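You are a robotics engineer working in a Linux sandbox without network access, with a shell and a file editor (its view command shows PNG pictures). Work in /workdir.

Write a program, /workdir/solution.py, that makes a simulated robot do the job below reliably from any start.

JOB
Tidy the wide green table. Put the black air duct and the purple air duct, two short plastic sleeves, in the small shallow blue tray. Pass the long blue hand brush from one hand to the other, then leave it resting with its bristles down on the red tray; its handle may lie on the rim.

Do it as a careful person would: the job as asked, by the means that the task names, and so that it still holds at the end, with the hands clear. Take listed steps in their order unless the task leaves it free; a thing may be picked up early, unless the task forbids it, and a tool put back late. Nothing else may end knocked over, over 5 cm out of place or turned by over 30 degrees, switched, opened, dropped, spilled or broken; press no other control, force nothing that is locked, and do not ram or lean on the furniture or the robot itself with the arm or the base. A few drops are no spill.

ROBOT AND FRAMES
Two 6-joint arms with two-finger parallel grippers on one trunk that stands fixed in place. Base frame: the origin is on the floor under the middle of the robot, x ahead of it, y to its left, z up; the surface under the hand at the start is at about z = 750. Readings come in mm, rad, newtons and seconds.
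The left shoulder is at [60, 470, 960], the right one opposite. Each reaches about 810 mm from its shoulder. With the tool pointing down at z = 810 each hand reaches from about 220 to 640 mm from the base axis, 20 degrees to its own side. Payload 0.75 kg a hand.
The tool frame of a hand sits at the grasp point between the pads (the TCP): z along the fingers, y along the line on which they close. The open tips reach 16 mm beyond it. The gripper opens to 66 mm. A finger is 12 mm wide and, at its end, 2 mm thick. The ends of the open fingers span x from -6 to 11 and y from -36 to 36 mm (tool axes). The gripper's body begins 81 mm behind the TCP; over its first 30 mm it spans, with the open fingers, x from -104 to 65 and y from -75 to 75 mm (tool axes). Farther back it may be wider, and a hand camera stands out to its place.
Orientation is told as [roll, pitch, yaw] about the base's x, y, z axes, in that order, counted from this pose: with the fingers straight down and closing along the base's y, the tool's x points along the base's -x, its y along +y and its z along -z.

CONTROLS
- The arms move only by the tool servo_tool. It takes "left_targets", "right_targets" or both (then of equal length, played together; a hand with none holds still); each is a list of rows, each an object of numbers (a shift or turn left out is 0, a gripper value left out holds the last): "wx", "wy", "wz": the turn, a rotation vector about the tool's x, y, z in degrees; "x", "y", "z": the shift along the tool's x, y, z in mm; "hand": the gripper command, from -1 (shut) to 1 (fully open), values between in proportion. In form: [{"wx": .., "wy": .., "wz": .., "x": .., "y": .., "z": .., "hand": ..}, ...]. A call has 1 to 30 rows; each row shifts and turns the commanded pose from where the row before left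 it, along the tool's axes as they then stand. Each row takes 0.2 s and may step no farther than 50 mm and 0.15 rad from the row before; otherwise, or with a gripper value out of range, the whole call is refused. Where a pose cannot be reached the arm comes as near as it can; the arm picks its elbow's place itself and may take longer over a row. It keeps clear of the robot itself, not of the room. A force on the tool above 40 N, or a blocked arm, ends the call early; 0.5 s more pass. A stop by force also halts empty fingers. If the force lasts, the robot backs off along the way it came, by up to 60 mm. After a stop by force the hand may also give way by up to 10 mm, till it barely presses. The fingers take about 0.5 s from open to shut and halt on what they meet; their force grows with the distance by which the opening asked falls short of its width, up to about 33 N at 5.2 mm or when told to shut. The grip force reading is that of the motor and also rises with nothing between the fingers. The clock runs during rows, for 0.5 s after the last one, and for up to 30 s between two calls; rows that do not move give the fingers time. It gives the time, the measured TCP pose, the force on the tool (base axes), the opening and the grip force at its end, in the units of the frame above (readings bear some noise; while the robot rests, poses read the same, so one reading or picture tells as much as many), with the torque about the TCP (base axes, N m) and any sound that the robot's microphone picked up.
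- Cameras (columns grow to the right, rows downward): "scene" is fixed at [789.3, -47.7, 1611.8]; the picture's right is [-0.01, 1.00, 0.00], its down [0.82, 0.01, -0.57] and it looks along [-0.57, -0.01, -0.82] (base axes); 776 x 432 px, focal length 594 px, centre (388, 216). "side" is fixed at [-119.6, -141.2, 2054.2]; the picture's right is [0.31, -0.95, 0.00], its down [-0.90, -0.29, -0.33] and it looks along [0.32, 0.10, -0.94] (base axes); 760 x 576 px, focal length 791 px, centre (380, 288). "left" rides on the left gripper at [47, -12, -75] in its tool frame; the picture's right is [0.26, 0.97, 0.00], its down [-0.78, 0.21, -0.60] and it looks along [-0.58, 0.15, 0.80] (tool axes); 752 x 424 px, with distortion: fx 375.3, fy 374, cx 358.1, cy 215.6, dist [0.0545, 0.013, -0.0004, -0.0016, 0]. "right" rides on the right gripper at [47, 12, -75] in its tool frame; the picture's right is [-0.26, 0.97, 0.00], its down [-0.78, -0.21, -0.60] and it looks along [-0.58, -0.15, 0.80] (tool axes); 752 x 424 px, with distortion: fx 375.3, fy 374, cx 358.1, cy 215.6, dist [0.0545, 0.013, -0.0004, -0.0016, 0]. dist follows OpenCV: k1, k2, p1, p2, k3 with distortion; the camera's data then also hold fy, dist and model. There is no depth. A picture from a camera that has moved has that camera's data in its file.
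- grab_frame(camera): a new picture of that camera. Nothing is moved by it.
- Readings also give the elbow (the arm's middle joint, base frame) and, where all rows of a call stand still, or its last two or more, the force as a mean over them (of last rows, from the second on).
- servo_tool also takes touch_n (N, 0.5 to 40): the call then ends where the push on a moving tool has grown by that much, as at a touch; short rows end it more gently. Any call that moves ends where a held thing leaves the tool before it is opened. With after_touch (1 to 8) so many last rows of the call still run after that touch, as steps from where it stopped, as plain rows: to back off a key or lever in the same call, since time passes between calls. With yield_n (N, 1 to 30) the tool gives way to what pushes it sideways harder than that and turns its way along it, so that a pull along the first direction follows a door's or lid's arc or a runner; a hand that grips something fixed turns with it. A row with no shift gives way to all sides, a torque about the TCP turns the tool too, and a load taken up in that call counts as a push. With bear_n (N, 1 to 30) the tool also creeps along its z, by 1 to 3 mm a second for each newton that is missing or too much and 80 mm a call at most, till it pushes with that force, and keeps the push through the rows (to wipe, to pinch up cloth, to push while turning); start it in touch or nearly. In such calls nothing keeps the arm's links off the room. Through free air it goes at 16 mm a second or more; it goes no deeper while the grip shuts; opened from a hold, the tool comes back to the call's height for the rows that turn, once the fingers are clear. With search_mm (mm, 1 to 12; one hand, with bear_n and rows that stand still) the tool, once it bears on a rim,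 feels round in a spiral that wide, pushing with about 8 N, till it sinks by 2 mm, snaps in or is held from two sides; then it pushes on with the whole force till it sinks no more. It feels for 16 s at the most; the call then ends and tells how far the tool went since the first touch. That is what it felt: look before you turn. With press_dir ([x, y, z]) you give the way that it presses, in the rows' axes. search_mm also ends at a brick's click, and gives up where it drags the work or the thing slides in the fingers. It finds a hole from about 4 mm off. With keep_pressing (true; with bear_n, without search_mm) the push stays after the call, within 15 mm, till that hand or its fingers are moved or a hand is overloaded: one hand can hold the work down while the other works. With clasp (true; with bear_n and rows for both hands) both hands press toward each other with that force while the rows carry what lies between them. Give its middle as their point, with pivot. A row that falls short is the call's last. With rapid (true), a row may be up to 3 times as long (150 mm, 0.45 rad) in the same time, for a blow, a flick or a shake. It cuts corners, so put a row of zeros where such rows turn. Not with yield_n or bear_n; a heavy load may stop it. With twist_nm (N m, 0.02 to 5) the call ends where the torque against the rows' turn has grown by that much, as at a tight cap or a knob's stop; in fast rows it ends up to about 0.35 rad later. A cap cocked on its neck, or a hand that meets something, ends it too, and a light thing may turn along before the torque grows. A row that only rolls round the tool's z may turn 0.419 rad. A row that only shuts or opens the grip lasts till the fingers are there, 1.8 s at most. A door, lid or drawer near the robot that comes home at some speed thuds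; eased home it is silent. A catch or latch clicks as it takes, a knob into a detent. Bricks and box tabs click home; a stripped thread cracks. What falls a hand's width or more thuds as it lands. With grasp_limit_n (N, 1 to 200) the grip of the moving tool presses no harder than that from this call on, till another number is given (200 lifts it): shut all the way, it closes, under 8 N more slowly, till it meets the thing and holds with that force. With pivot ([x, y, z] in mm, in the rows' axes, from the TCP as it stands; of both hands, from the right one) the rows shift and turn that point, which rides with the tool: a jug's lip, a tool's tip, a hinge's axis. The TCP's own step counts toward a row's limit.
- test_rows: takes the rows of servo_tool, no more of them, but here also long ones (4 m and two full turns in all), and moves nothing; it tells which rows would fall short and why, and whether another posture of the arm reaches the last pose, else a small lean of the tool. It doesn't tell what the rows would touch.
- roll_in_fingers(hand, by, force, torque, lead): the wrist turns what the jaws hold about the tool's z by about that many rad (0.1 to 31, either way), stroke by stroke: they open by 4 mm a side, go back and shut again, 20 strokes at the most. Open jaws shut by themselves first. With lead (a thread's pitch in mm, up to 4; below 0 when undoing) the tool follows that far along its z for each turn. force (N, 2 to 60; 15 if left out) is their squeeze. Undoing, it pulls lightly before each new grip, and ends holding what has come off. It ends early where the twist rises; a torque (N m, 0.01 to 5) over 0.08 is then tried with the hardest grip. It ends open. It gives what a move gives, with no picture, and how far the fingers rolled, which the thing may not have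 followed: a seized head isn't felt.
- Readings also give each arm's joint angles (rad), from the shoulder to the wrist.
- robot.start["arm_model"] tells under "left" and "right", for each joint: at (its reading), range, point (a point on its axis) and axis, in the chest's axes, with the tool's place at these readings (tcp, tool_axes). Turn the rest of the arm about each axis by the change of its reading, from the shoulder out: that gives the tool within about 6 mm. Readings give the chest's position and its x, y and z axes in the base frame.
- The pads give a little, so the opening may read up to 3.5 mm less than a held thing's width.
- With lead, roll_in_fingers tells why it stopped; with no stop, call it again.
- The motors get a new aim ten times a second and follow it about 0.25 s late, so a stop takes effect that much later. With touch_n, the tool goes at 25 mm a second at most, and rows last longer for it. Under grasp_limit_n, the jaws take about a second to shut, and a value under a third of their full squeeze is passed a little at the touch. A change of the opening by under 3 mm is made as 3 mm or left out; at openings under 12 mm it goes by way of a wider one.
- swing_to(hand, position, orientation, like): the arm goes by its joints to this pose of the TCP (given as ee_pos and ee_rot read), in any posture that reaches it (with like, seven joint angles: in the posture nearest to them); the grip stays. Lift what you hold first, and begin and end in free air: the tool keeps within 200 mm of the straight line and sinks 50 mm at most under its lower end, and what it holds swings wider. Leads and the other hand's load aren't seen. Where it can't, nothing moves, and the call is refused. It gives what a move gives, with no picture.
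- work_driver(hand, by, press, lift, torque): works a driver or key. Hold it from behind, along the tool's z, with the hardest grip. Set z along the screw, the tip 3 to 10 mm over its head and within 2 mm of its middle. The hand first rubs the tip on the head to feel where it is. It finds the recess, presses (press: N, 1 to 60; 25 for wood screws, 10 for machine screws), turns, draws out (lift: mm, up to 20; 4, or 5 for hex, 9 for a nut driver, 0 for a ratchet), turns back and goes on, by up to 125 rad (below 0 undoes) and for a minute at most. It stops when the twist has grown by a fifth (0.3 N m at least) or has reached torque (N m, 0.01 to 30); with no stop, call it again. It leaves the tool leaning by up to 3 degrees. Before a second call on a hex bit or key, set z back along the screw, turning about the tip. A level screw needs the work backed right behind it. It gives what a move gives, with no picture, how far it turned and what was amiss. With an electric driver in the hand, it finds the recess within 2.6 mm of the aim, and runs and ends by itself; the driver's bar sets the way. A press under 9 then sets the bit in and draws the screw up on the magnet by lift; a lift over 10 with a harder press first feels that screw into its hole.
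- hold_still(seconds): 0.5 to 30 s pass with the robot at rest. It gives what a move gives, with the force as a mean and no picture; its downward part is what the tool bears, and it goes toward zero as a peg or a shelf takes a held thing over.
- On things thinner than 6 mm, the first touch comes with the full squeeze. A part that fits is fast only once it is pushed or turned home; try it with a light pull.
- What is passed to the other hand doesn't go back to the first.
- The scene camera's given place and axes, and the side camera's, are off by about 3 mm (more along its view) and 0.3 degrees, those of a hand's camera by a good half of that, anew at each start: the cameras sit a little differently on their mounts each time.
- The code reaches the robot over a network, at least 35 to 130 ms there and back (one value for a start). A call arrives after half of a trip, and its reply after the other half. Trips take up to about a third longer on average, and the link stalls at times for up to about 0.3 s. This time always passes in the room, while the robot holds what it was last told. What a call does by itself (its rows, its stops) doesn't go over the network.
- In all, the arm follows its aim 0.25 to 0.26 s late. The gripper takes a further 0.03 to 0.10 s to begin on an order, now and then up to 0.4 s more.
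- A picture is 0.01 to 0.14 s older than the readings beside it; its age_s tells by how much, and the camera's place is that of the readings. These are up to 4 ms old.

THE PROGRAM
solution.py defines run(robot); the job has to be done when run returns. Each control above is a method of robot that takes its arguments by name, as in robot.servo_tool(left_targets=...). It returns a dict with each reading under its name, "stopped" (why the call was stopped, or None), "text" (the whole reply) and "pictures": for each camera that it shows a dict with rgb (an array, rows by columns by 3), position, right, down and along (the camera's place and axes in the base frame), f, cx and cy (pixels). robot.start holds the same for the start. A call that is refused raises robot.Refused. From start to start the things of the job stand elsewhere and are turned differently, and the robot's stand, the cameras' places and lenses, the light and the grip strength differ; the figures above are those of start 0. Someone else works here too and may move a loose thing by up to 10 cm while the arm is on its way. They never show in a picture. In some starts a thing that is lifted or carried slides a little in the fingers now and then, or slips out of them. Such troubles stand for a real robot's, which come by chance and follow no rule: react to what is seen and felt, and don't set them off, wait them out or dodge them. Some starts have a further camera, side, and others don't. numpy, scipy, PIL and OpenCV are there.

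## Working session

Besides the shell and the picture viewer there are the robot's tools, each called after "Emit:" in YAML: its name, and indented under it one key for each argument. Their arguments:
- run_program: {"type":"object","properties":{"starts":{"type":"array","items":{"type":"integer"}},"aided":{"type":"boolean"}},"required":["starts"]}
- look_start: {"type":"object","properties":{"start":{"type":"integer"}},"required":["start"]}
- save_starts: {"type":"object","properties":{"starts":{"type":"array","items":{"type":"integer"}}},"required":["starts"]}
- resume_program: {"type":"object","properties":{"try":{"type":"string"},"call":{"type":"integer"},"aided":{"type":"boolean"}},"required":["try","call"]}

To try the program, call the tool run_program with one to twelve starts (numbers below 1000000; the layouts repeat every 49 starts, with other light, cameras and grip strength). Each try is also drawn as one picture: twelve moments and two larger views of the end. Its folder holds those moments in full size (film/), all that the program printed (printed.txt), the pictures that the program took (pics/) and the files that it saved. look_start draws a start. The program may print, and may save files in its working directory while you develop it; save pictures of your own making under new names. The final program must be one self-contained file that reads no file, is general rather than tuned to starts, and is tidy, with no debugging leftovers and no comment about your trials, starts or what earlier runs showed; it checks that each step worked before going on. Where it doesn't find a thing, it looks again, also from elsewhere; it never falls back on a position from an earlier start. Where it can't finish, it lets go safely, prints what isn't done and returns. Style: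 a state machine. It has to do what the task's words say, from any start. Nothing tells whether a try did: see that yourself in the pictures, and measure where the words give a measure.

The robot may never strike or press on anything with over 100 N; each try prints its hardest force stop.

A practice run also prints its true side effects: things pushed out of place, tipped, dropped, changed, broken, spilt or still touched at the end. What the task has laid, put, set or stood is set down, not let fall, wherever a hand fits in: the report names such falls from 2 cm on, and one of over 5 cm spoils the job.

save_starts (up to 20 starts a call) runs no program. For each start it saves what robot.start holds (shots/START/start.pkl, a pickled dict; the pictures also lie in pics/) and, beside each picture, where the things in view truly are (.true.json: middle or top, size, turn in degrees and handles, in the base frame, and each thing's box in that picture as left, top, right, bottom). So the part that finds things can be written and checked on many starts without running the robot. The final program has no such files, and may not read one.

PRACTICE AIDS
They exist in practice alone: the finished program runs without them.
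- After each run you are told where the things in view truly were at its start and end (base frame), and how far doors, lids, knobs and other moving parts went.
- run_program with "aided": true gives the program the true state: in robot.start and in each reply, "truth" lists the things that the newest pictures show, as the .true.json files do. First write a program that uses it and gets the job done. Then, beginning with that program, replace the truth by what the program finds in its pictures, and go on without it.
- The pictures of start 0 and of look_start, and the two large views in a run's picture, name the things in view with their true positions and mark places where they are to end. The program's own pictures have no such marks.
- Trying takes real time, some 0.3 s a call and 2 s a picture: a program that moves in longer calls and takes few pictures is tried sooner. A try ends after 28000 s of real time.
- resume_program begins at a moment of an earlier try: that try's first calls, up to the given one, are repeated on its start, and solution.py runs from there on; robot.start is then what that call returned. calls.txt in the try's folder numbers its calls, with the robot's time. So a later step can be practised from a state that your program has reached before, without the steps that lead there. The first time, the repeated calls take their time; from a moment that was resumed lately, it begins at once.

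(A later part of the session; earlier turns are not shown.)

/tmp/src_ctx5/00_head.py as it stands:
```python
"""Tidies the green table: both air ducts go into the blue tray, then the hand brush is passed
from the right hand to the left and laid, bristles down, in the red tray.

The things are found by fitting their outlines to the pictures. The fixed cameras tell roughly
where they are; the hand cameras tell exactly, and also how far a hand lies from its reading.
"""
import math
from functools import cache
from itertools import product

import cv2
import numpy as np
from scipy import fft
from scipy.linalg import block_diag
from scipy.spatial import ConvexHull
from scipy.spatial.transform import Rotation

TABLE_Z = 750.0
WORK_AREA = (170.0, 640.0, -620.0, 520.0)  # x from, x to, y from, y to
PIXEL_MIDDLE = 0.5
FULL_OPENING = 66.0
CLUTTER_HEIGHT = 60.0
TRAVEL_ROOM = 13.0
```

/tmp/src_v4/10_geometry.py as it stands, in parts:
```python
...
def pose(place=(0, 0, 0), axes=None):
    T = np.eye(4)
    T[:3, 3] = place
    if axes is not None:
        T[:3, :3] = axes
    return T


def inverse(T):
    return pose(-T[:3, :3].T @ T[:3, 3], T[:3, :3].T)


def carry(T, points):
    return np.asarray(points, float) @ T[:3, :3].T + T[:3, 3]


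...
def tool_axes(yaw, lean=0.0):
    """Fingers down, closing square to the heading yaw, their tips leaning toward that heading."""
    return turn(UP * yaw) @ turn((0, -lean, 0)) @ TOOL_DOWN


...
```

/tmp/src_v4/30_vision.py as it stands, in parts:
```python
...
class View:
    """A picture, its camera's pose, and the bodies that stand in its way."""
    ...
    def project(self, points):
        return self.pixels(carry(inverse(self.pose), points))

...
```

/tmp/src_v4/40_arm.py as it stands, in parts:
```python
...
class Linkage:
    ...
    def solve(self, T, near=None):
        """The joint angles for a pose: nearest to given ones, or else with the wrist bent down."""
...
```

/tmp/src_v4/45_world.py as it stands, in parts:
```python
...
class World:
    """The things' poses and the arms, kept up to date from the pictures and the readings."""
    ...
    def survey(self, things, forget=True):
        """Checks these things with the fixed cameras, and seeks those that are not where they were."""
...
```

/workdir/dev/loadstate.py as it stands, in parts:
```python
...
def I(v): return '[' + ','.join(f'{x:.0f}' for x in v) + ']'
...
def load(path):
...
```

```bash
cd /workdir && cut -c1-220 runs/061_start5510/log.txt | grep -v "lag\|route" | head -90
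```

```text
[  0   0.0] == survey black duct None None open 65.9 65.9
[  2   0.0]   seek [375,-250,750] m0.639 rede[-3,-3,0] z [0,0,10] 153/162/162 c0.80
[  2   0.0]   seek [415,-250,750] m0.510 rede[-3,-3,0] z [0,0,10] 153/162/162 c0.79
[  2   0.0]   seek [375,-210,750] m0.321 rede[36,38,-0] z [-0,-0,10] 68/128/162 c0.50
[  2   0.0]   seek [370,-255,750] m0.925 rede[-1,-6,-0] z [-0,0,10] 157/157/157 c0.89
[  2   0.0]   seek [370,-215,750] m0.600 rede[-1,-6,-0] z [-0,0,10] 157/157/157 c0.89
[  2   0.0]   seek [370,-295,750] m0.593 rede[-1,-6,-0] z [-0,0,10] 157/157/157 c0.88
[  2   0.0]   seek [380,180,750] m0.933 blue[-4,-1,0] z [0,-0,10] 90/90/90 c0.89
[  2   0.0]   seek [380,180,750] m0.560 blue[-4,-1,0] z [0,0,10] 90/90/90 c0.89
[  2   0.0]   seek [375,180,750] m0.544 blue[-4,-1,0] z [0,-0,10] 90/90/90 c0.89
[  2   0.0]   seek [205,-335,750] m0.226 blue[-175,-514,-0] z [0,-0,10] 34/47/51 c0.57
[  2   0.0]   seek [260,-325,750] m0.182 blue[-119,-506,-0] z [0,-0,10] 35/60/64 c0.44
[  2   0.0]   seek [260,-365,750] m0.141 blue[-118,-507,-0] z [-0,0,10] 36/61/65 c0.44
[  2   0.0]   seek [235,-380,750] m0.672 brue[-4,-4,0]p-0r-0(p0t0) z [0,-0,10] 113/114/115 c0.78
[  2   0.0]   seek [230,-340,750] m0.563 brue[-4,-3,0]p-0r-0(p0t0) z [0,-0,10] 111/114/115 c0.77
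[  2   0.0]   seek [225,-290,750] m0.279 brue[-16,86,0]p-0r0(p0t0) z [0,0,10] 89/157/168 c0.34
[  2   0.0]   seek [235,-380,750] m0.660 brue[-1,-4,-0]p-0r-0(p0t0) z [0,-0,10] 160/165/165 c0.72
[  2   0.0]   seek [235,-380,750] m0.381 brue[-1,-3,-0]p-0r-0(p0t0) z [-0,0,10] 79/128/163 c0.43
[  2   0.0]   seek [230,-340,750] m0.540 brue[-1,-2,0]p-0r-0(p0t0) z [0,-0,10] 151/163/163 c0.73
[  2   0.0]   seek [242,-8,750] m0.590 pure[-6,-2,0] z [-0,-0,10] 46/46/46 c0.79
[  2   0.0]   seek [234,-12,750] m0.425 pure[-1,-6,-0] z [-0,0,10] 42/43/43 c0.69
[  2   0.0]   seek [282,160,750] m0.473 blake[-1,-3,-0] z [0,-0,10] 34/46/46 c0.49
[  2   0.0]   seek [174,48,750] m0.206 blake[-84,58,0] z [-0,0,10] 12/14/20 c0.42
[  2   0.0]   seek [174,-32,750] m0.217 blake[-84,-31,0] z [-0,-0,10] 12/13/20 c0.48
[  2   0.0]   seek [226,480,750] m0.206 blake[-50,316,0] z [-0,-0,10] 11/15/18 c0.43
[  2   0.0]   seek [274,160,750] m0.097 blake[1,-7,0] z [0,0,10] 10/11/11 c0.52
[  2   0.0] == choose black duct None None open 65.9 65.9
[  2   0.0] == inspect black duct None None open 65.9 65.9
[  6   8.9] pic 1  l[374,178,981]sk[-3,-3,-3][-1,1,2] blue[-2,-2,0]75/75 pure[-4,-4,0]6/6? blake[-2,-0,-0]12/12
[  6   8.9] == choose black duct None None open 65.9 65.9
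[  6   8.9] == approach black duct None None open 65.9 65.9
[  6   8.9] plans left:0.0 l0;
[  8  11.1] pic 2  l[268,181,876]sk[-4,-2,-2][-1,0,2] rede[-3,-5,-0]12/12? blue[-2,-3,-0]72/74 blake[-2,-1,0]38/39
[  8  11.1] == pick black duct left l0 open 65.9 65.9
[ 10  13.0] pic 3  l[279,158,815]sk[-3,-2,-3][-1,0,2] blue[-2,-2,-0]51/53 blake[-2,-1,0]41/42
[ 13  15.3] pic 4  l[281,162,798]sk[-3,-2,-4][-1,0,2] blue[-2,-2,-0]50/51 blake[-2,-1,0]41/42
[ 15  16.8] pic 5  l[281,160,775]sk[-2,-2,-4][-1,1,2] blue[-2,-2,0]30/30 blake[-2,-1,0]42/42
[ 17  19.5] == choose black duct left l0 open 47.2 65.9
[ 17  19.5] == stow black duct left l0 open 47.2 65.9
[ 19  22.6] pic 6 scene rede[-3,-3,0]153/162 blue[-2,-2,-0]90/90 brue[-3,-4,-0]p-0r-0(p0t0)114/114 pure[-4,-2,-0]46/46
[ 19  22.6] pic 7 side rede[-2,-5,-0]157/157 blue[-3,-2,-0]18/18 brue[-3,-3,-0]p-0r-0(p0t0)162/163 pure[-2,-3,0]42/43
[ 22  22.6] pic 8  l[378,144,825]sk[-3,-2,-3][-1,1,2] blue[-2,-2,-0]20/20 blake[-2,-2,0]t2(0)34/34
[ 23  24.8] pic 9 scene rede[-3,-3,0]153/162 blue[-2,-2,-0]56/56 brue[-4,-3,-0]p-0r-0(p0t0)168/168 pure[-4,-3,-0]46/46
[ 23  24.8] pic 10 side rede[-3,-5,-0]156/157 blue[-2,-2,-0]23/23 brue[-4,-4,-0]p-0r-0(p0t0)158/163 pure[-4,-3,0]43/44
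[ 26  24.8] pic 11  l[381,144,814]sk[-3,-3,-3][-1,0,2] blue[-2,-2,-0]16/16 blake[-2,-2,-0]t0(1)32/33
[ 30  32.8] == verify black duct left l0 open 55.6 65.9
[ 32  33.8] pic 12  l[367,155,888]sk[-4,-3,-2][-1,0,2] blue[-2,-2,-0]51/51 blake[-2,-2,0]28/29
[ 32  33.8] == choose black duct left l0 open 55.6 65.9
[ 32  33.8] == approach purple duct left l0 open 55.6 65.9
[ 32  33.8] plans left:1.8 l0;
[ 34  39.1] pic 13  l[250,-5,870]sk[-4,-4,-4][-1,0,2] rede[-5,-4,-0]19/19 pure[-2,-2,0]35/39
[ 34  39.1] == pick purple duct left l0 open 55.6 65.9
[ 37  41.6] pic 14  l[236,-9,816]sk[-3,-4,-4][-1,0,2] rede[-5,-4,-0]2/2? pure[-2,-2,0]37/42
[ 42  45.4] pic 15  l[236,-11,801]sk[-3,-4,-4][-1,0,2] pure[-2,-2,0]36/40
[ 46  48.6] pic 16  l[234,-12,776]sk[-3,-4,-4][-1,0,2] pure[-2,-2,0]38/38
[ 48  51.4] == choose purple duct left l0 open 45.6 65.9
[ 48  51.4] == stow purple duct left l0 open 45.6 65.9
[ 50  58.6] pic 17 scene rede[-4,-3,-0]153/162 blue[-2,-2,-0]55/55 brue[-5,-2,-0]p-0r-0(p0t0)168/168 blake[-2,-2,0]0/4?
[ 50  58.6] pic 18 side rede[-5,-5,-0]157/157 blue[-1,-2,-0]22/22 brue[-6,-4,-0]p-0r-0(p0t0)160/163
[ 53  58.6] pic 19  l[379,210,828]sk[-2,-3,-3][-1,-0,2] blue[-2,-3,-0]23/23 blake[-2,-2,0]2/2? pure[-2,-2,-0]t2(0)28/28
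[ 55  62.1] pic 20 scene rede[-3,-4,-0]153/162 blue[-2,-2,-0]66/66 brue[-4,-3,-0]p-0r-0(p0t0)168/168 blake[-2,-2,0]11/17?
[ 55  62.1] pic 21 side rede[-4,-6,-0]155/157 blue[-2,-2,-0]52/52 brue[-6,-4,-0]p-0r-0(p0t0)160/163 blake[-3,-2,0]10/10?
[ 58  62.1] pic 22  l[383,209,813]sk[-2,-3,-3][-1,-0,2] blue[-2,-3,-0]20/20 blake[-3,-2,0]1/1? pure[-2,-2,0]t1(2)28/28
[ 62  71.4] == verify purple duct left l0 open 54.3 65.9
[ 64  72.4] pic 23  l[369,218,888]sk[-4,-3,-3][-1,0,2] blue[-4,-2,-0]55/55 pure[-2,-3,0]25/26 blake[-4,-2,0]7/8?
[ 64  72.4] == choose purple duct left l0 open 54.3 65.9
[ 64  72.4] == approach brush left l0 open 54.3 65.9
[ 64  72.4] plans left:inf None;
[ 64  72.4] plans right:30.2 6r11F;
[ 67  83.9] pic 24  r[227,-346,910]sk[1,0,-0][-1,-0,1] rede[-5,-4,-0]8/8? brue[-4,-5,0]p-0r-0(p0t0)118/118
[ 67  83.9] == pick brush right 6r11F open 54.3 65.9
[ 70  87.2] pic 25  r[231,-394,849]sk[-1,-3,1][-1,-0,1] rede[-3,-4,-0]20/21 brue[-3,-4,0]p-0r-0(p0t0)86/87
[ 72  88.8] pic 26  r[234,-389,826]sk[-2,-4,-1][-2,-1,1] rede[-4,-5,-0]10/11? brue[-3,-4,0]p-0r-0(p0t0)72/72
[ 74  90.4] pic 27  r[234,-385,802]sk[-2,-5,-2][-2,-1,1] rede[-2,-5,-0]9/10? brue[-2,-4,0]p-0r-0(p0t0)56/56
[ 76  92.7] == choose brush right 6r11F open 54.3 35.4
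[ 76  92.7] == present brush right 6r11F open 54.3 35.4
[ 76  92.7] pic 28 scene rede[-3,-3,-0]153/162 blue[-4,-3,-0]62/62 pure[-2,-3,0]2/5? blake[-4,-2,0]9/12?
[ 76  92.7] pic 29 side rede[-4,-6,-0]155/157 blue[-3,-2,-0]53/53 blake[-4,-2,0]10/10?
[ 81 100.1] pic 30  r[335,-114,900]sk[-2,-5,-2][-2,-1,1] rede[-2,-4,-0]9/9? brue[-0,-11,-2]p-0r-0(p-1t1)42/43
[ 81 100.1] pic 31 scene rede[-4,-3,-0]153/162 blue[-4,-2,-0]90/90 pure[-3,-3,0]29/29 blake[-4,-3,-0]20/28
[ 81 100.1] pic 32 side rede[-4,-6,-0]149/149 blue[-3,-2,-0]86/86 pure[-3,-2,0]24/26 blake[-4,-2,0]9/25?
[ 83 100.1] pic 33 held brue[-1,-2,3]p-3r-0(p-1t1)100/100
[ 83 100.1] == take_over brush right -114f50F open 54.3 35.4
[ 85 107.6] pic 34  l[331,46,1022]sk[-7,-4,-1][-1,1,2] rede[-4,-1,-0]33/39 blue[-3,-2,-0]24/24 blake[-3,-3,0]16/16 brue[-5,-2,1]p-1r1(p-1t1)76/76
[ 88 111.1] pic 35  l[329,48,927]sk[-6,-4,-1][-1,1,2] rede[-4,-0,-0]4/4? blue[-4,-2,-0]17/17 blake[-3,-3,0]2/2? brue[-7,-1,-2]p-2r1(p-1t1)43/43
[ 90 113.4] MISS left 26.0 6.4
[ 91 113.4] pic 36  l[328,34,927]sk[-5,-4,-1][-1,1,2] rede[-4,-1,-0]14/14 blue[-4,-2,-0]15/15 brue[-7,-1,-3]p-3r2(p-1t1)50/51
[ 94 116.0] pic 37  l[328,16,905]sk[-5,-3,-1][-1,1,2] rede[-4,-1,-0]8/8? blue[-4,-2,-0]13/13 brue[-8,-1,-3]p-2r3(p-1t1)46/47
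[ 99 127.6] pic 38  l[328,15,901]sk[-5,-3,-1][-1,1,2] rede[-4,-1,-0]7/7? blue[-4,-2,-0]8/8? brue[-7,-1,-3]p-3r2(p-1t2)34/35
[ 99 127.6] pic 39 scene rede[-5,-2,-0]137/146 blue[-4,-2,-0]90/90 pure[-3,-2,0]29/29 blake[-3,-3,-0]18/28
```

```bash
cd /workdir && python3 - <<'E'
from PIL import Image, ImageDraw
d='runs/060_start5510/pics/'
names=['027_left','029_scene','031_left','038_left','042_left','045_left','046_scene','048_left','067_scene','069_left','070_scene','072_left','074_scene','076_left','086_left','090_left','107_scene','114_scene']
W,H=564,318
im=Image.new('RGB',(W*3,H*6))
for i,n in enumerate(names):
    p=Image.open(d+n+'.png').convert('RGB').resize((W,H))
    ImageDraw.Draw(p).text((5,5),n,fill=(255,255,0))
    im.paste(p,((i%3)*W,(i//3)*H))
im.save('/tmp/m5510.png')
E
```

```text
(no output)
```

View /tmp/m5510.png

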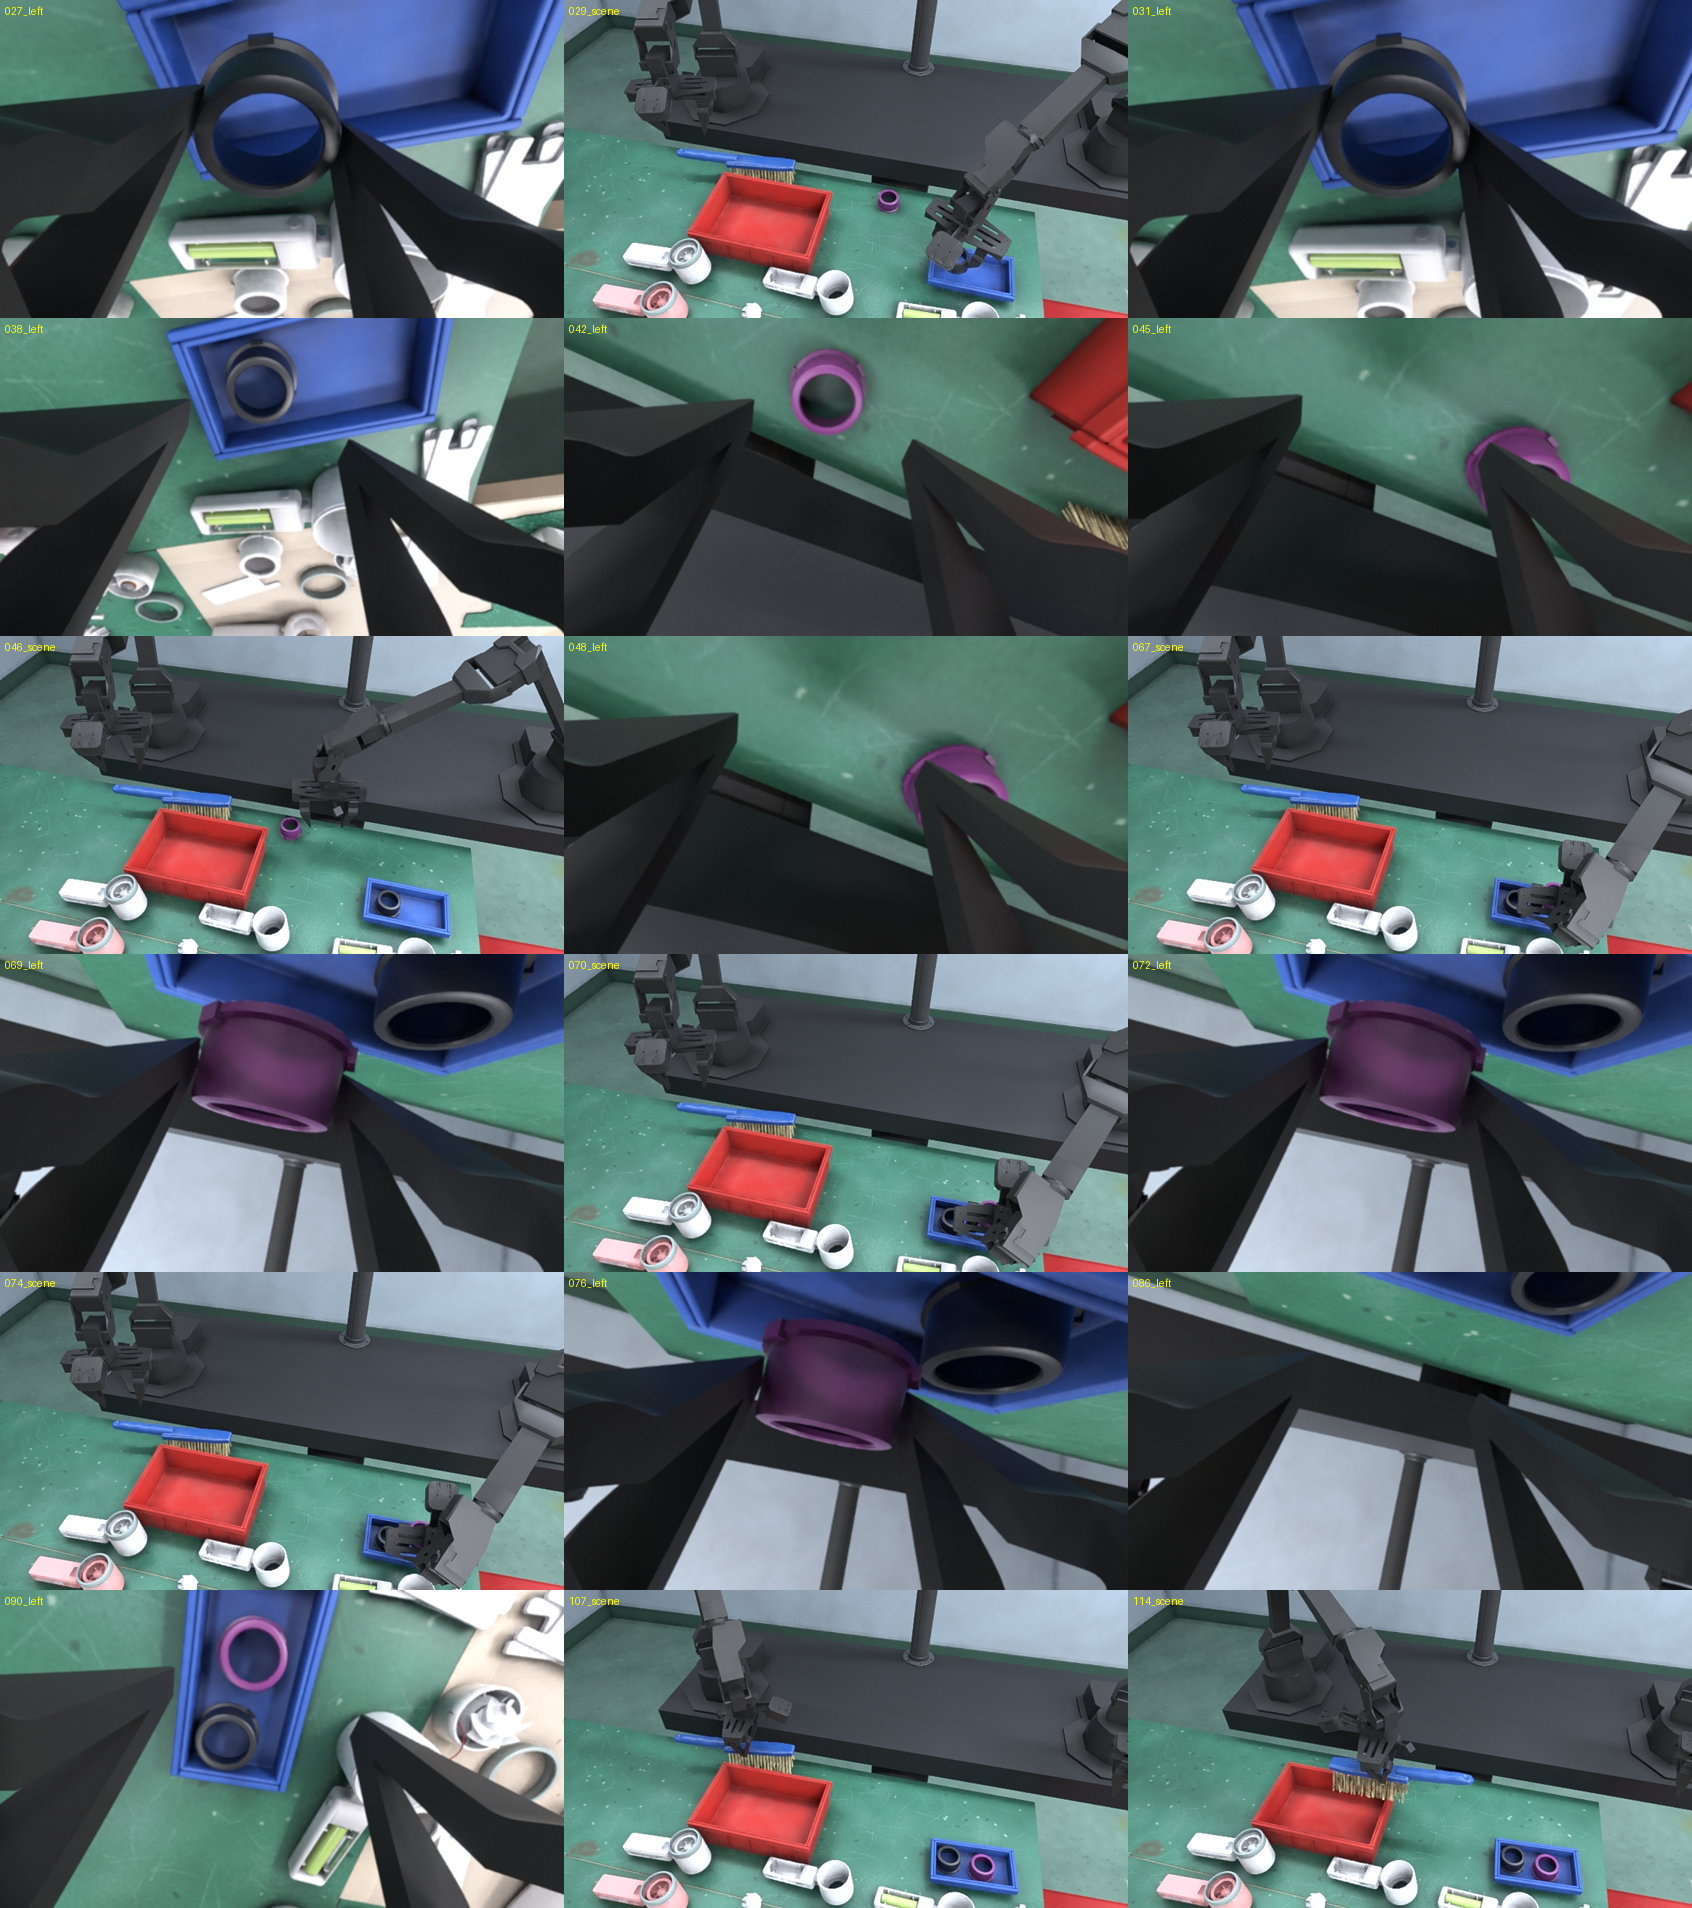

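```bash
cd /workdir && ls runs | wc -l && ls runs/061_start5510 | head -20 && cat runs/060_start5510/pics/229_scene.json && ls dev && cat src/00_head.py && ls shots | wc -l && df -h /workdir | tail -1
```

```text
235
calls.txt
dbg_001.jpg
dbg_002.jpg
dbg_003.jpg
dbg_004.jpg
dbg_005.jpg
dbg_006.jpg
dbg_007.jpg
dbg_008.jpg
dbg_009.jpg
dbg_010.jpg
dbg_011.jpg
dbg_012.jpg
dbg_013.jpg
dbg_014.jpg
dbg_015.jpg
dbg_016.jpg
dbg_017.jpg
dbg_018.jpg
dbg_019.jpg
{"position": [879.4, 48.7, 1518.7], "right": [-0.2372, 0.9715, 0.0], "down": [0.6775, 0.1654, -0.7167], "along": [-0.6962, -0.17, -0.6974], "f": 593.5, "cx": 388.0, "cy": 216.0, "age_s": 0.024}P.pkl
a.txt
b.txt
base.py
brushonly.py
c1.png
cal1.pkl
cal1.py
cal2.py
calls.sh
colstat.py
crop.png
crops.py
data.py
drop.py
dry.py
dumpstate.py
dyn1.py
dyn2.py
finger.py
finger2.py
fuzz.py
gaps.py
head.py
hooks.py
loadstate.py
m1.png
m2.png
mont.py
search_0.pkl
search_25.pkl
shapes0.py
spares.py
sub.py
t.py
t_plan.py
t_search.py
t_search_rep.py
t_survey.py
table.py
unused.py
watchpull.py
"""Tidies the green table: both air ducts go into the blue tray, then the hand brush is passed
from one hand to the other and laid, bristles down, in the red tray.

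The things are found by fitting their outlines to the pictures. The fixed cameras tell roughly
where they are; the hand cameras tell exactly, and also how far a hand lies from its reading.
"""
import math
import re
from contextlib import suppress
from functools import cache
from itertools import product

import cv2
import numpy as np
from scipy import fft
from scipy.linalg import block_diag
from scipy.spatial import ConvexHull
from scipy.spatial.transform import Rotation

TABLE_Z = 750.0
WORK_AREA = (170.0, 640.0, -620.0, 520.0)  # x from, x to, y from, y to
PIXEL_MIDDLE = 0.5
FULL_OPENING = 66.0
CLUTTER_HEIGHT = 60.0
TRAVEL_ROOM = 13.0
ROUGH, SURE = 7.0, 3.0   # how far off a thing may be, as a fixed camera or a hand's camera has seen it
49
/dev/vda        252G  9.3G   72G  12% /
```

```bash
cd /workdir && cat src/40_arm.py
```

```text
# ------------------------------------------------------------------ the arms

SHORTFALL = re.compile(r"out of reach.*?\(row (\d+):.*?short by ([\d.]+) mm and ([\d.]+) rad")


class Linkage:
    """One arm's kinematics: waist, shoulder, elbow and a wrist of three crossing axes."""

    def __init__(self, model, chest):
        self.used = [i for i, (low, high) in enumerate(model["range"]) if high > low]
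        at = np.array(model["at"])[self.used]
        self.limits = np.array(model["range"])[self.used]
        points = carry(chest, np.array(model["point"])[self.used])
        axes = unit(np.array(model["axis"])[self.used])
        self.shoulder = points[1]
        upper, fore = points[2] - points[1], points[4] - points[2]
        tool = carry(chest, model["tcp"]) - points[4]
        self.upper, self.fore, self.tool = (np.linalg.norm(v) for v in (upper, fore, tool))
        self.signs = np.sign([axes[0, 2], 1, 1, axes[3] @ fore, 1, axes[5] @ tool])
        ahead = heading(self.signs[0] * at[0])
        self.upper_rise = math.atan2(upper[2], upper @ ahead) + at[1]  # both with the joints at zero
        self.fore_rise = math.atan2(fore[2], fore @ ahead) + at[1] + at[2]
        self.rest_axes = turn((0, -math.pi / 2, 0)) @ TOOL_DOWN

    def joints(self, q):
        """Where the shoulder, the elbow and the wrist are."""
        ahead, rise, pitch = heading(self.signs[0] * q[0]), self.upper_rise - q[1], q[1] + q[2] - self.fore_rise
        elbow = self.shoulder + self.upper * (math.cos(rise) * ahead + math.sin(rise) * UP)
        return self.shoulder, elbow, elbow + self.fore * (math.cos(pitch) * ahead - math.sin(pitch) * UP)

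    def forward(self, q):
        a = q * self.signs
        forearm = Rotation.from_euler("ZY", [a[0], a[1] + a[2] - self.fore_rise])
        axes = (forearm * Rotation.from_euler("XYX", a[3:])).as_matrix()
        return pose(self.joints(q)[2] + self.tool * axes[:, 0], axes @ self.rest_axes)

    def spare(self, T):
        """How much farther from the shoulder the wrist could be than it is with the tool at T."""
        wrist = T[..., :3, 3] - self.tool * T[..., :3, 2]
        return self.upper + self.fore - np.linalg.norm(wrist - self.shoulder, axis=-1)

    def solve(self, T, near=None):
        """The joint angles for a pose: nearest to given ones, or else with the wrist bent down."""
        x, y, z = T[:3, 3] - self.tool * T[:3, 2] - self.shoulder
        span = self.upper + self.fore - max(self.spare(T), 0.01)
        waist, rise = math.atan2(y, x), math.atan2(z, math.hypot(x, y))
        upper, fore = (math.acos(np.clip((a * a + span * span - b * b) / (2 * a * span), -1, 1))
                       for a, b in ((self.upper, self.fore), (self.fore, self.upper)))
        shoulder, pitch = self.upper_rise - rise - upper, fore - rise
        M = Rotation.from_euler("ZY", [waist, pitch]).as_matrix().T @ T[:3, :3] @ self.rest_axes.T
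        options = []
        for s in (1, -1):
            wrist = (math.atan2(s * M[1, 0], -s * M[2, 0]), s * math.acos(np.clip(M[0, 0], -1, 1)),
                     math.atan2(s * M[0, 1], s * M[0, 2]))
            q = np.array([waist, shoulder, pitch + self.fore_rise - shoulder, *wrist]) * self.signs
            options.append(q if near is None else near + wrap(q - near))
        return options[0] if near is None else min(options, key=lambda q: np.abs(q - near).sum())

    def play(self, q):
        """How far the joints are from the nearest of their limits."""
        return min((q - self.limits[:, 0]).min(), (self.limits[:, 1] - q).min())


def tool_pose(reply, side):
    return pose(reply[f"{side}_ee_pos"],
                Rotation.from_euler("xyz", reply[f"{side}_ee_rot"]).as_matrix() @ TOOL_DOWN)


class Stopped(Exception):
    """A move ended early: by a force, a blocked arm or a lost load."""

    def __init__(self, arm, why):
        super().__init__(why)
        self.arm = arm


class Arm:
    """Moves one hand to true poses, allowing for its joints' friction and its readings' error."""

    def __init__(self, robot, side, note):
        start = robot.start
        self.robot, self.side, self.note = robot, side, note
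        self.link = Linkage(start["arm_model"][side], pose(start["chest position"]))
        self.load, self.grip = None, None    # the held thing, and its pose in the tool frame
        self.sag = 0.0                       # the angle by which that may sink between the pads
        self.cocked = None                   # the grip on it, for as long as the pads have not squared it up
        self.update(start)
        self.camera = inverse(self.reading) @ picture_pose(start["pictures"][side])
        self.aim = self.reading              # the commanded pose
        self.way = np.zeros(6)               # which way each joint last went
        self.lag_up = np.array([3, 13, 4, 5, 7, 5]) / 1000    # how far each joint trails its command
        self.lag_down = np.array([-2, -20, -11, -3, -5, -6]) / 1000
        self.skew = np.zeros(6)              # the step from the read pose to the true one
        self.skew_known = False
        self.troubles = []                   # the poses at which something went wrong

    def update(self, reply):
        self.reading = tool_pose(reply, self.side)
        self.q = self.link.solve(self.reading, np.array(reply[f"{self.side}_joint angles"])[self.link.used])
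        self.opening = reply[f"{self.side}_grip_width"]
        self.note_squaring()

    def take(self, thing, grip):
        self.load, self.grip, self.sag, self.cocked = thing, inverse(self.pose) @ thing.pose, grip.sag, grip
        self.note_squaring()

    def note_squaring(self):
        """The fingers close up as the thing between them rolls onto its flats."""
        if self.cocked and self.opening < self.cocked.width + 1:
            self.grip, self.cocked = self.grip @ self.cocked.pose @ inverse(self.cocked.held), None

    def see_at(self, reading):
        self.reading, self.q = reading, self.link.solve(reading, self.q)

    @property
    def pose(self):
        return nudged(self.reading, self.skew)

    def as_read(self, T):
        return nudged(T, -self.skew)

    def pose_at(self, q):
        return nudged(self.link.forward(q), self.skew)

    def stretch(self, T):
        """The cost of reaching as far as T, one pose or many; inf where it is too far."""
        spare = self.link.spare(T - pose(self.skew[:3]) + np.eye(4))
        return np.where(spare < 20, math.inf, short_of(spare, 80, 22) ** 2)

    def twist(self, T):
        """The cost of the joints' angles at T, and of earlier troubles near it; inf at a joint's limit."""
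        q = self.link.solve(self.as_read(T))
        play = self.link.play(q)
        if play < 0.08:
            return math.inf
        troubles = sum(12 * math.exp(-(offset(T, where, 100) / 30) ** 2) for where in self.troubles)
        return short_of(play, 0.3, 0.12) + short_of(abs(q[4]), 0.5, 0.15) + troubles

    def strain(self, T):
        stretch = float(self.stretch(T))
        return stretch + (self.twist(T) if stretch < math.inf else 0)

    def relief(self):
        """The shift that eases a far-stretched arm, in which friction reads as a great force."""
        shoulder, _, wrist = self.link.joints(self.q)
        return unit(shoulder - wrist) * max(65 - self.link.spare(self.reading), 0.0)

    def eased(self, T):
        """T, drawn a little toward the shoulder where the arm would be all but straight."""
        inward = unit((self.link.shoulder - T[:3, 3]) * (1, 1, 0))
        return shifted(T, inward * np.clip(32 - self.link.spare(self.as_read(T)), 0, 14))

    def rows_between(self, A, B):
        """How many rows lead from one aim to another; a far-stretched arm is bent slowly."""
        step, spare = step_between(A, B), self.link.spare(A)
        bending = (self.link.spare(B) - spare) / max((spare - 18) / 4, 2.2) * (spare < 60)
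        return math.ceil(max(np.linalg.norm(step[:3]) / 48, np.linalg.norm(step[3:]) / 0.145, bending, 0.1))

    def weight_factor(self, q):
        """The shoulder trails the more in lifting, the farther out the wrist is."""
        shoulder, _, wrist = self.link.joints(q)
        return np.array([1, (np.linalg.norm((wrist - shoulder)[:2]) / 400) ** 1.5, 1, 1, 1, 1])

    def send(self, rows, aims):
        """Plays the rows, which lead from each aim to the next; tells whether the arm could follow them all."""
        for i in range(0, len(rows), 30):
            try:
                reply = self.robot.servo_tool(**{f"{self.side}_targets": rows[i:i + 30]})
            except self.robot.Refused as refusal:
                raise Stopped(self, str(refusal)) from refusal
            self.note(reply)
            if reply["stopped"]:
                self.aim = self.reading
                raise Stopped(self, reply["stopped"])
            short = SHORTFALL.search(reply["text"])
            if short:
                row = i + int(short[1])
                step = step_between(aims[row], aims[row - 1])
                left_over = np.array(short.group(2, 3), float) / (np.linalg.norm(step.reshape(2, 3), axis=1) + 1e-9)
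                self.aim = nudged(aims[row], min(left_over.max(), 1.0) * step)
                return False
            self.aim = aims[min(i + 30, len(rows))]
        return True

    def follow(self, path):
        """Leads the joints through these angles, each commanded ahead by its expected lag.

        Tells whether the arm went all the way; it may fall a little short.
        """
        last = self.q
        lag = self.link.solve(self.aim, last) - last
        rows, aims, driven = [], [self.aim], np.zeros(6, bool)
        for q in path:
            going = np.abs(q - last) > 0.0012
            self.way = np.where(going, np.sign(q - last), self.way)
            lag = np.where(going, np.where(self.way > 0, self.lag_up, self.lag_down * self.weight_factor(q)), lag)
            last = np.where(going, q, last)
            driven |= going
            aim = self.link.forward(q + lag)
            step, count = step_between(aims[-1], aim), self.rows_between(aims[-1], aim)
            for _ in range(count):
                local = (step.reshape(2, 3) / count) @ aims[-1][:3, :3]
                values = [*local[0], *np.degrees(local[1])]
                rows.append(dict(zip(("x", "y", "z", "wx", "wy", "wz"), map(float, values))))
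                aims.append(nudged(aims[-1], step / count))
        if self.send(rows, aims):
            self.learn_lag(driven)
            return True
        if offset(self.aim, aims[-1], 100) > 10:
            raise Stopped(self, "out of reach")
        return False

    def learn_lag(self, driven):
        """Notes how far the joints trail, as far as friction can explain it."""
        lag, factor = self.link.solve(self.aim, self.q) - self.q, self.weight_factor(self.q)
        up, down = np.clip(lag, -0.008, 0.03), np.clip(lag, -0.045 * factor, 0.008)
        self.lag_up = np.where(driven & (self.way > 0), up, self.lag_up)
        self.lag_down = np.where(driven & (self.way < 0), down / factor, self.lag_down)
        self.debug_lag(lag, np.where(driven, np.where(self.way > 0, up, down), lag))  # DEV

    def line(self, q, T, pace, long_way=False):
        """Joint angles along the straight line from q to the true pose T, about pace mm apart."""
        start = self.link.forward(q)
        step = step_between(start, self.as_read(T))
        if long_way:
            step[3:] -= 2 * math.pi * unit(step[3:])
        count = math.ceil(max(np.linalg.norm(step[:3]), 260 * np.linalg.norm(step[3:]), 0.1) / pace)
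        path = []
        for k in range(1, count + 1):
            q = self.link.solve(nudged(start, step * k / count), q)
            path.append(q)
        return path

    def sweep(self, q, T, pace):
        """Joint angles from q to the true pose T, all joints turning evenly."""
        change = self.link.solve(self.as_read(T)) - q
        poses = [self.link.forward(q + change * t) for t in np.linspace(0, 1, 9)]
        steps = np.array([step_between(a, b) for a, b in zip(poses, poses[1:])])
        length = max(np.linalg.norm(steps[:, :3], axis=1).sum(), 260 * np.linalg.norm(steps[:, 3:], axis=1).sum(),
                     150 * np.abs(change).max(), 0.1)
        count = math.ceil(length / pace)
        return [q + change * k / count for k in range(1, count + 1)]

    def ways(self, q, T, pace):
        """The smooth paths from q to the true pose T, the plainest first."""
        end = self.link.solve(self.as_read(T))
        about_vertical = abs(unit(step_between(self.pose_at(q), T)[3:])[2]) > 0.95
        for long_way in (False, True)[:1 + bool(about_vertical)]:
            path = self.line(q, T, pace, long_way)
            smooth = np.abs(np.diff([q] + path, axis=0)).max() < 0.012 * pace
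            if smooth and np.abs(path[-1] - end).max() < 0.01 and min(map(self.link.play, path)) > 0.03:
                yield path
        yield self.sweep(q, T, pace)

    def move(self, T, pace=20.0, within=None):
        """Goes straight to the true pose T, and corrects till it is within that many mm or is held up."""
        before = math.inf
        for _ in range(4):
            followed = self.follow(self.line(self.q, T, pace))
            miss = self.miss(T)
            if not followed or within is None or miss < within or miss > max(0.7 * before, 6):
                break
            before = miss

    def draw_back(self, by):
        self.move(self.pose @ pose((0, 0, -by)), pace=12.0)

    def miss(self, T):
        return offset(self.pose, T, 100)

    def set_opening(self, *openings):
        """Takes the fingers through these openings; where that is cut short, straight to the last."""
        rows = [{"hand": float(np.clip(2 * opening / FULL_OPENING - 1, -1, 1))} for opening in openings]
        if not self.send(rows, [self.aim] * (len(rows) + 1)):
            self.send(rows[-1:], [self.aim] * 2)

    def ease_open(self, by):
        """Opens the fingers bit by bit, so that a thing under strain settles instead of springing away."""
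        shut = self.opening
        self.set_opening(*(shut + np.repeat((-2.5, 0.6, 3.7), 3)), shut + by)
        if self.opening < shut + 4:
            raise Stopped(self, "the fingers stay shut")

    def bodies(self, margin):
        """The arm's and the hand's bodies, with their poses in the base frame."""
        shoulder, elbow, wrist = self.link.joints(self.q)
        links = [link_solid(shoulder - 90 * UP, shoulder - 50 * UP, 60), link_solid(shoulder, elbow, 28),
                 link_solid(elbow, wrist, 30)]
        return ([(s, np.eye(4), margin) for s in links]
                + [(s, self.pose @ T, margin) for s, T in hand_bodies(self.opening)])

    def holds(self):
        return self.load is not None and self.opening > 12

    def points(self, T):
        """Points all over the hand at T, and over its load, as far down as that may sink."""
        points = carry(T, hand_points(self.opening))
        if self.load is None:
            return points
        load = carry(T @ self.grip, self.load.points)
        load[:, 2] -= self.sag * np.linalg.norm(load[:, :2] - T[:2, 3], axis=1)
        return np.vstack([points, load])

    def shows(self, T, points):
        """The share of the points that the hand's camera would see from T, past the fingers."""
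        local = carry(inverse(T), points)
        seen = carry(inverse(self.camera), local)
        free = (np.abs(seen[:, :2]) < seen[:, 2:] * (0.85, 0.5)).all(axis=1)
        for solid, place in hand_bodies(self.opening, with_palm=False):
            free &= solid.entry(self.camera[:3, 3] - place[:3, 3], local - place[:3, 3]) > 1
        return free.mean()
```

```bash
cd /workdir && export OMP_NUM_THREADS=1 OPENBLAS_NUM_THREADS=1 && cat > dev/ends.py <<'E'
"""End-state pictures of past runs: fixed cameras, arms parked."""
import sys, glob, json, os, pickle, time
exec(open('/workdir/dev/loadstate.py').read())
from PIL import Image
START=pickle.load(open(sorted(glob.glob('/workdir/shots/*/start.pkl'))[0],'rb'))
def pic(path):
    d=json.load(open(path[:-4]+'.json')); d['rgb']=np.array(Image.open(path).convert('RGB')); return d
def end_pictures(run):
    out={}
    for c in ('scene','side'):
        f=sorted(glob.glob(f'{run}/pics/*_{c}.png'))
        if f: out[c]=pic(f[-1])
    return out
def end_world(run):
    pics=end_pictures(run)
    class R:
        def grab_frame(self,camera): return {'pictures':{camera:pics[camera]}}
    r=R(); r.start=dict(START); r.start['pictures']={**{k:v for k,v in START['pictures'].items() if k in('left','right')},**pics}
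    w=World(r)
    for a,sign in ((w.arms['left'],1),(w.arms['right'],-1)):
        a.reading=pose((340,sign*400,980),tool_axes(-sign*0.25)); a.q=a.link.solve(a.reading)
    return w
def good_runs():
    rs=[]
    for r in sorted(glob.glob('/workdir/runs/*')):
        p=r+'/printed.txt'
        if os.path.exists(p) and ('The job is done' in open(p).read() or r.endswith('060_start5510')) and len(glob.glob(r+'/pics/*_scene.png'))>5: rs.append(r)
    return rs
E
cat > /tmp/e1.py <<'E'
exec(open('/workdir/dev/ends.py').read())
rs=good_runs(); print(len(rs))
from multiprocessing import Pool
def f(r):
    w=end_world(r); w.survey(list(w.things.values()))
    return r,{n:t.pose for n,t in w.things.items()}, w.fixed
with Pool(2) as p: res=p.map(f,rs)
pickle.dump(res,open('/tmp/ends0.pkl','wb'))
bad=0
for r,P,fx in res:
    b=P['blue tray']; k=P['black duct']; u=P['purple duct']
    def loc(T): return None if T is None or b is None else I((inverse(b)@T)[:2,3])
    ok=lambda T: T is not None and b is not None and (np.abs((inverse(b)@T)[:2,3])<(60,25)).all()
    if not(ok(k) and ok(u)): bad+=1; print(r[-14:],fx,loc(k),loc(u), None if k is None else I(k[:3,3]))
print(bad,len(res))
E
time python3 /tmp/e1.py
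```

```text
169
ns/016_start40 ['scene', 'side'] [-778,157] [-26,4] [170,-573,750]
uns/016_start5 ['scene', 'side'] [-182,27] [-46,-7] [251,240,750]
ns/017_start38 ['scene', 'side'] [157,24] [29,4] [240,124,750]
uns/017_start4 ['scene', 'side'] [-193,-368] [-35,8] [203,-142,750]
s/018_start199 ['scene', 'side'] [-186,-197] [32,-1] [164,12,750]
s/018_start301 ['scene', 'side'] [169,292] [48,-2] [245,-71,750]
s/018_start351 ['scene', 'side'] [-314,28] [39,-8] [592,3,750]
s/018_start402 ['scene', 'side'] [-827,-45] [31,8] [586,-535,750]
s/018_start452 ['scene', 'side'] [-150,-288] [34,6] [553,3,750]
ns/018_start49 ['scene', 'side'] [-266,-213] [-31,2] [214,-107,750]
s/018_start503 ['scene', 'side'] [-198,113] [-32,1] [255,81,750]
s/018_start553 ['scene', 'side'] [-231,-255] [26,-5] [168,-53,750]
ns/018_start99 ['scene', 'side'] [-186,139] [36,3] [163,-9,750]
ns/019_start17 ['scene', 'side'] [79,-261] [-33,6] [507,1,750]
ns/019_start19 ['scene', 'side'] [160,-20] [-32,-2] [548,213,750]
/021_start1054 ['scene', 'side'] [-885,-228] [33,-1] [620,-594,750]
/021_start1104 ['scene', 'side'] [-109,161] [30,4] [160,18,750]
/021_start1154 ['scene', 'side'] [23,161] [39,11] [206,131,750]
s/021_start649 ['scene', 'side'] [-191,257] [32,1] [207,-108,750]
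s/021_start752 ['scene', 'side'] [107,-264] [-28,-6] [540,16,750]
s/021_start903 ['scene', 'side'] [-350,-68] [31,-3] [538,-46,750]
/022_start1204 ['scene', 'side'] [82,110] [36,-1] [260,124,750]
/022_start1304 ['scene', 'side'] [11,-779] [-39,10] [636,-530,750]
/022_start1405 ['scene', 'side'] None [26,3] None
/022_start1605 ['scene', 'side'] [-306,-867] [-36,-7] [605,-640,750]
/022_start1707 ['scene', 'side'] [-497,148] [-28,-0] [177,-125,750]
s/022_start803 ['scene', 'side'] [169,374] [-28,-2] [216,-153,750]
/024_start2002 ['scene', 'side'] [-230,674] None [206,-461,750]
/024_start2102 ['scene', 'side'] [-348,6] [33,-3] [530,-49,750]
/024_start2152 ['scene', 'side'] [30,353] [33,-2] [209,-32,750]
/024_start2302 ['scene', 'side'] [-214,-65] [39,2] [601,252,750]
/024_start2337 ['scene', 'side'] [50,300] [-25,-1] [161,-9,750]
/024_start2441 ['scene', 'side'] [-850,-231] [29,-6] [557,-640,750]
/024_start2475 ['scene', 'side'] [-153,126] [-33,-1] [255,132,750]
/027_start2537 ['scene', 'side'] [-188,237] [35,2] [570,-110,750]
/027_start2733 ['scene', 'side'] [-201,202] [-32,-13] [584,-83,750]
/027_start2783 ['scene', 'side'] [-49,119] [36,-1] [207,152,750]
/027_start2889 ['scene', 'side'] [-267,191] [34,2] [155,-1,750]
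/028_start2882 ['scene', 'side'] [-856,-226] [-34,3] [548,-643,750]
/028_start2931 ['scene', 'side'] [120,171] [-26,5] [167,332,750]
/029_start3029 ['scene', 'side'] [-647,-27] [35,-1] [354,-437,750]
/029_start3078 ['scene', 'side'] None [-31,2] None
/035_start3225 ['scene', 'side'] [131,167] [34,4] [165,341,750]
/035_start3274 ['scene', 'side'] [-760,154] [-28,4] [175,-549,750]
/036_start3382 ['scene', 'side'] [-838,-281] [-34,-4] [600,-631,750]
/036_start3394 ['scene', 'side'] [-339,98] None [255,-56,750]
/036_start3398 ['scene', 'side'] [103,-281] [25,5] [546,0,750]
/036_start3402 ['scene', 'side'] [53,-245] [-25,4] [544,388,750]
/036_start3407 ['scene', 'side'] [-133,168] [33,3] [153,5,750]
/036_start3410 ['scene', 'side'] [-517,856] [33,0] [595,-640,750]
/036_start3414 ['scene', 'side'] [67,-141] [-21,1] [538,254,750]
/036_start3426 ['scene', 'side'] [-273,200] [28,6] [537,43,750]
/037_start3430 ['scene', 'side'] [-294,-257] [31,7] [205,-158,750]
/037_start3432 ['scene', 'side'] [-122,166] [24,-1] [209,151,750]
/037_start3438 ['scene', 'side'] [-320,28] [31,1] [593,-0,750]
/037_start3440 ['scene', 'side'] [-235,238] [35,2] [202,-12,750]
/037_start3442 ['scene', 'side'] [114,-254] [29,1] [548,375,750]
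/037_start3444 ['scene', 'side'] [-19,-950] [-37,-1] [609,-642,750]
/043_start3530 ['scene', 'side'] [-209,-178] [-15,13] [529,-27,750]
/043_start3532 ['scene', 'side'] [-177,-225] [-37,-1] [201,9,750]
/043_start3557 ['scene', 'side'] [60,305] [34,1] [161,24,750]
/043_start3581 ['scene', 'side'] [-188,-350] [-31,-1] [211,-114,750]
/045_start3531 ['scene', 'side'] [-191,-268] [-43,11] [151,-58,750]
/045_start3535 ['scene', 'side'] [-156,170] [34,-1] [585,8,750]
/045_start3539 ['scene', 'side'] [8,204] [-33,2] [225,395,750]
/045_start3543 ['scene', 'side'] [-178,244] [34,-3] [159,14,750]
/045_start3547 ['scene', 'side'] [-160,-313] [-33,2] [217,-75,750]
/045_start3552 ['scene', 'side'] [-2,305] [28,7] [162,39,750]
/045_start3553 ['scene', 'side'] [-280,205] [-25,7] [168,10,750]
/045_start3555 ['scene', 'side'] [-64,310] [33,5] [205,-36,750]
/045_start3556 ['scene', 'side'] [-224,-257] [48,6] [621,433,750]
/045_start3558 ['scene', 'side'] [-229,-113] [-37,8] [260,69,750]
/046_start3562 ['scene', 'side'] [62,297] [-23,-1] [161,-9,750]
/046_start3563 ['scene', 'side'] [-83,248] [33,-4] [154,40,750]
/046_start3567 ['scene', 'side'] [-8,-132] [33,-7] [425,270,750]
/046_start3568 ['scene', 'side'] [137,174] [-33,3] [160,345,750]
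/046_start3571 ['scene', 'side'] [-415,-42] [-34,6] [206,-106,750]
/046_start3574 ['scene', 'side'] [-308,314] [38,-4] [199,-129,750]
/046_start3575 ['scene', 'side'] [-262,-137] [31,-3] [485,3,750]
/046_start3576 ['scene', 'side'] [86,120] [-31,3] [255,222,750]
/047_start4001 ['scene', 'side'] [-201,-136] [-52,-0] [149,6,750]
/047_start4106 ['scene', 'side'] [-116,-234] [32,-10] [557,194,750]
/047_start4211 ['scene', 'side'] None [33,6] None
/047_start4421 ['scene', 'side'] [-160,113] [27,-2] [211,210,750]
/047_start4526 ['scene', 'side'] [147,-903] [-38,-6] [644,-638,750]
/047_start4631 ['scene', 'side'] [32,-99] [31,-0] [479,314,750]
/047_start4946 ['scene', 'side'] [-351,-59] [39,6] [553,46,750]
/047_start5051 ['scene', 'side'] [79,77] [-26,6] [401,345,750]
/047_start5156 ['scene', 'side'] [54,-152] [31,1] [547,258,750]
/048_start4001 ['scene', 'side'] [-201,-136] [-49,-3] [149,6,750]
/055_start4001 ['scene', 'side'] [-204,-139] [11,-3] [149,6,750]
/055_start5235 ['scene', 'side'] [-329,178] [31,4] [158,50,750]
/056_start5390 ['scene', 'side'] [-293,-275] [-28,2] [211,-176,750]
/056_start5398 ['scene', 'side'] [-153,326] [36,2] [251,-44,750]
/056_start5402 ['scene', 'side'] [-121,225] [32,-8] [208,-35,750]
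/056_start5406 ['scene', 'side'] [-231,199] [33,4] [260,-46,750]
/056_start5410 ['scene', 'side'] [-100,-817] [-28,-5] [199,-578,750]
/056_start5414 ['scene', 'side'] None [32,0] None
/056_start5419 ['scene', 'side'] [71,257] [37,3] [157,69,750]
/056_start5422 ['scene', 'side'] [-187,-161] [-35,-7] [166,-16,750]
/056_start5428 ['scene', 'side'] [-223,224] [33,-2] [602,-96,750]
/056_start5430 ['scene', 'side'] [113,173] [37,4] [163,326,750]
/056_start5431 ['scene', 'side'] [-532,143] [34,1] [168,-158,750]
/060_start5492 ['scene', 'side'] [-137,19] [-36,9] [204,251,750]
/060_start5499 ['scene', 'side'] [-231,78] [-37,3] [209,133,750]
/060_start5503 ['scene', 'side'] [-212,257] [36,2] [157,-20,750]
/060_start5510 ['scene', 'side'] [-204,247] [19,3] [153,-38,750]
/060_start5514 ['scene', 'side'] None [-33,3] None
/060_start5519 ['scene', 'side'] [-222,-203] [-34,4] [155,-38,750]
/060_start5523 ['scene', 'side'] [-100,255] [-28,1] [164,12,750]
/060_start5530 ['scene', 'side'] [104,143] [31,5] [203,163,750]
/061_start5510 ['scene', 'side'] [-218,224] [33,4] [153,-38,750]
112 169
real	6m26.241s
user	12m2.109s
sys	0m3.915s
```

```bash
cd /workdir && export OMP_NUM_THREADS=1 OPENBLAS_NUM_THREADS=1 && cat > /tmp/e2.py <<'E'
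exec(open('/workdir/dev/ends.py').read())
res=pickle.load(open('/tmp/ends0.pkl','rb'))
tiles=[]
for r,P,fx in res[-96::4]:
    pics=end_pictures(r); row=[]
    for c in ('scene','side'):
        v=View(pics[c]); u=v.project(carry(P['blue tray'],(0,0,15))[None])[0].astype(int)
        def crop(im): return cv2.resize(cv2.getRectSubPix(im.astype(np.float32),(110,80),tuple(map(float,u))),None,fx=2,fy=2,interpolation=cv2.INTER_NEAREST)
        row+=[crop(v.rgb),np.repeat(crop(v.maps['black']*255)[...,None],3,2)]
    tiles.append(np.hstack(row))
im=np.vstack([np.hstack(tiles[i:i+2]) for i in range(0,len(tiles),2)])
Image.fromarray(im.clip(0,255).astype(np.uint8)).save('/tmp/e2.png')
E
python3 /tmp/e2.py
```

```text
(no output)
```

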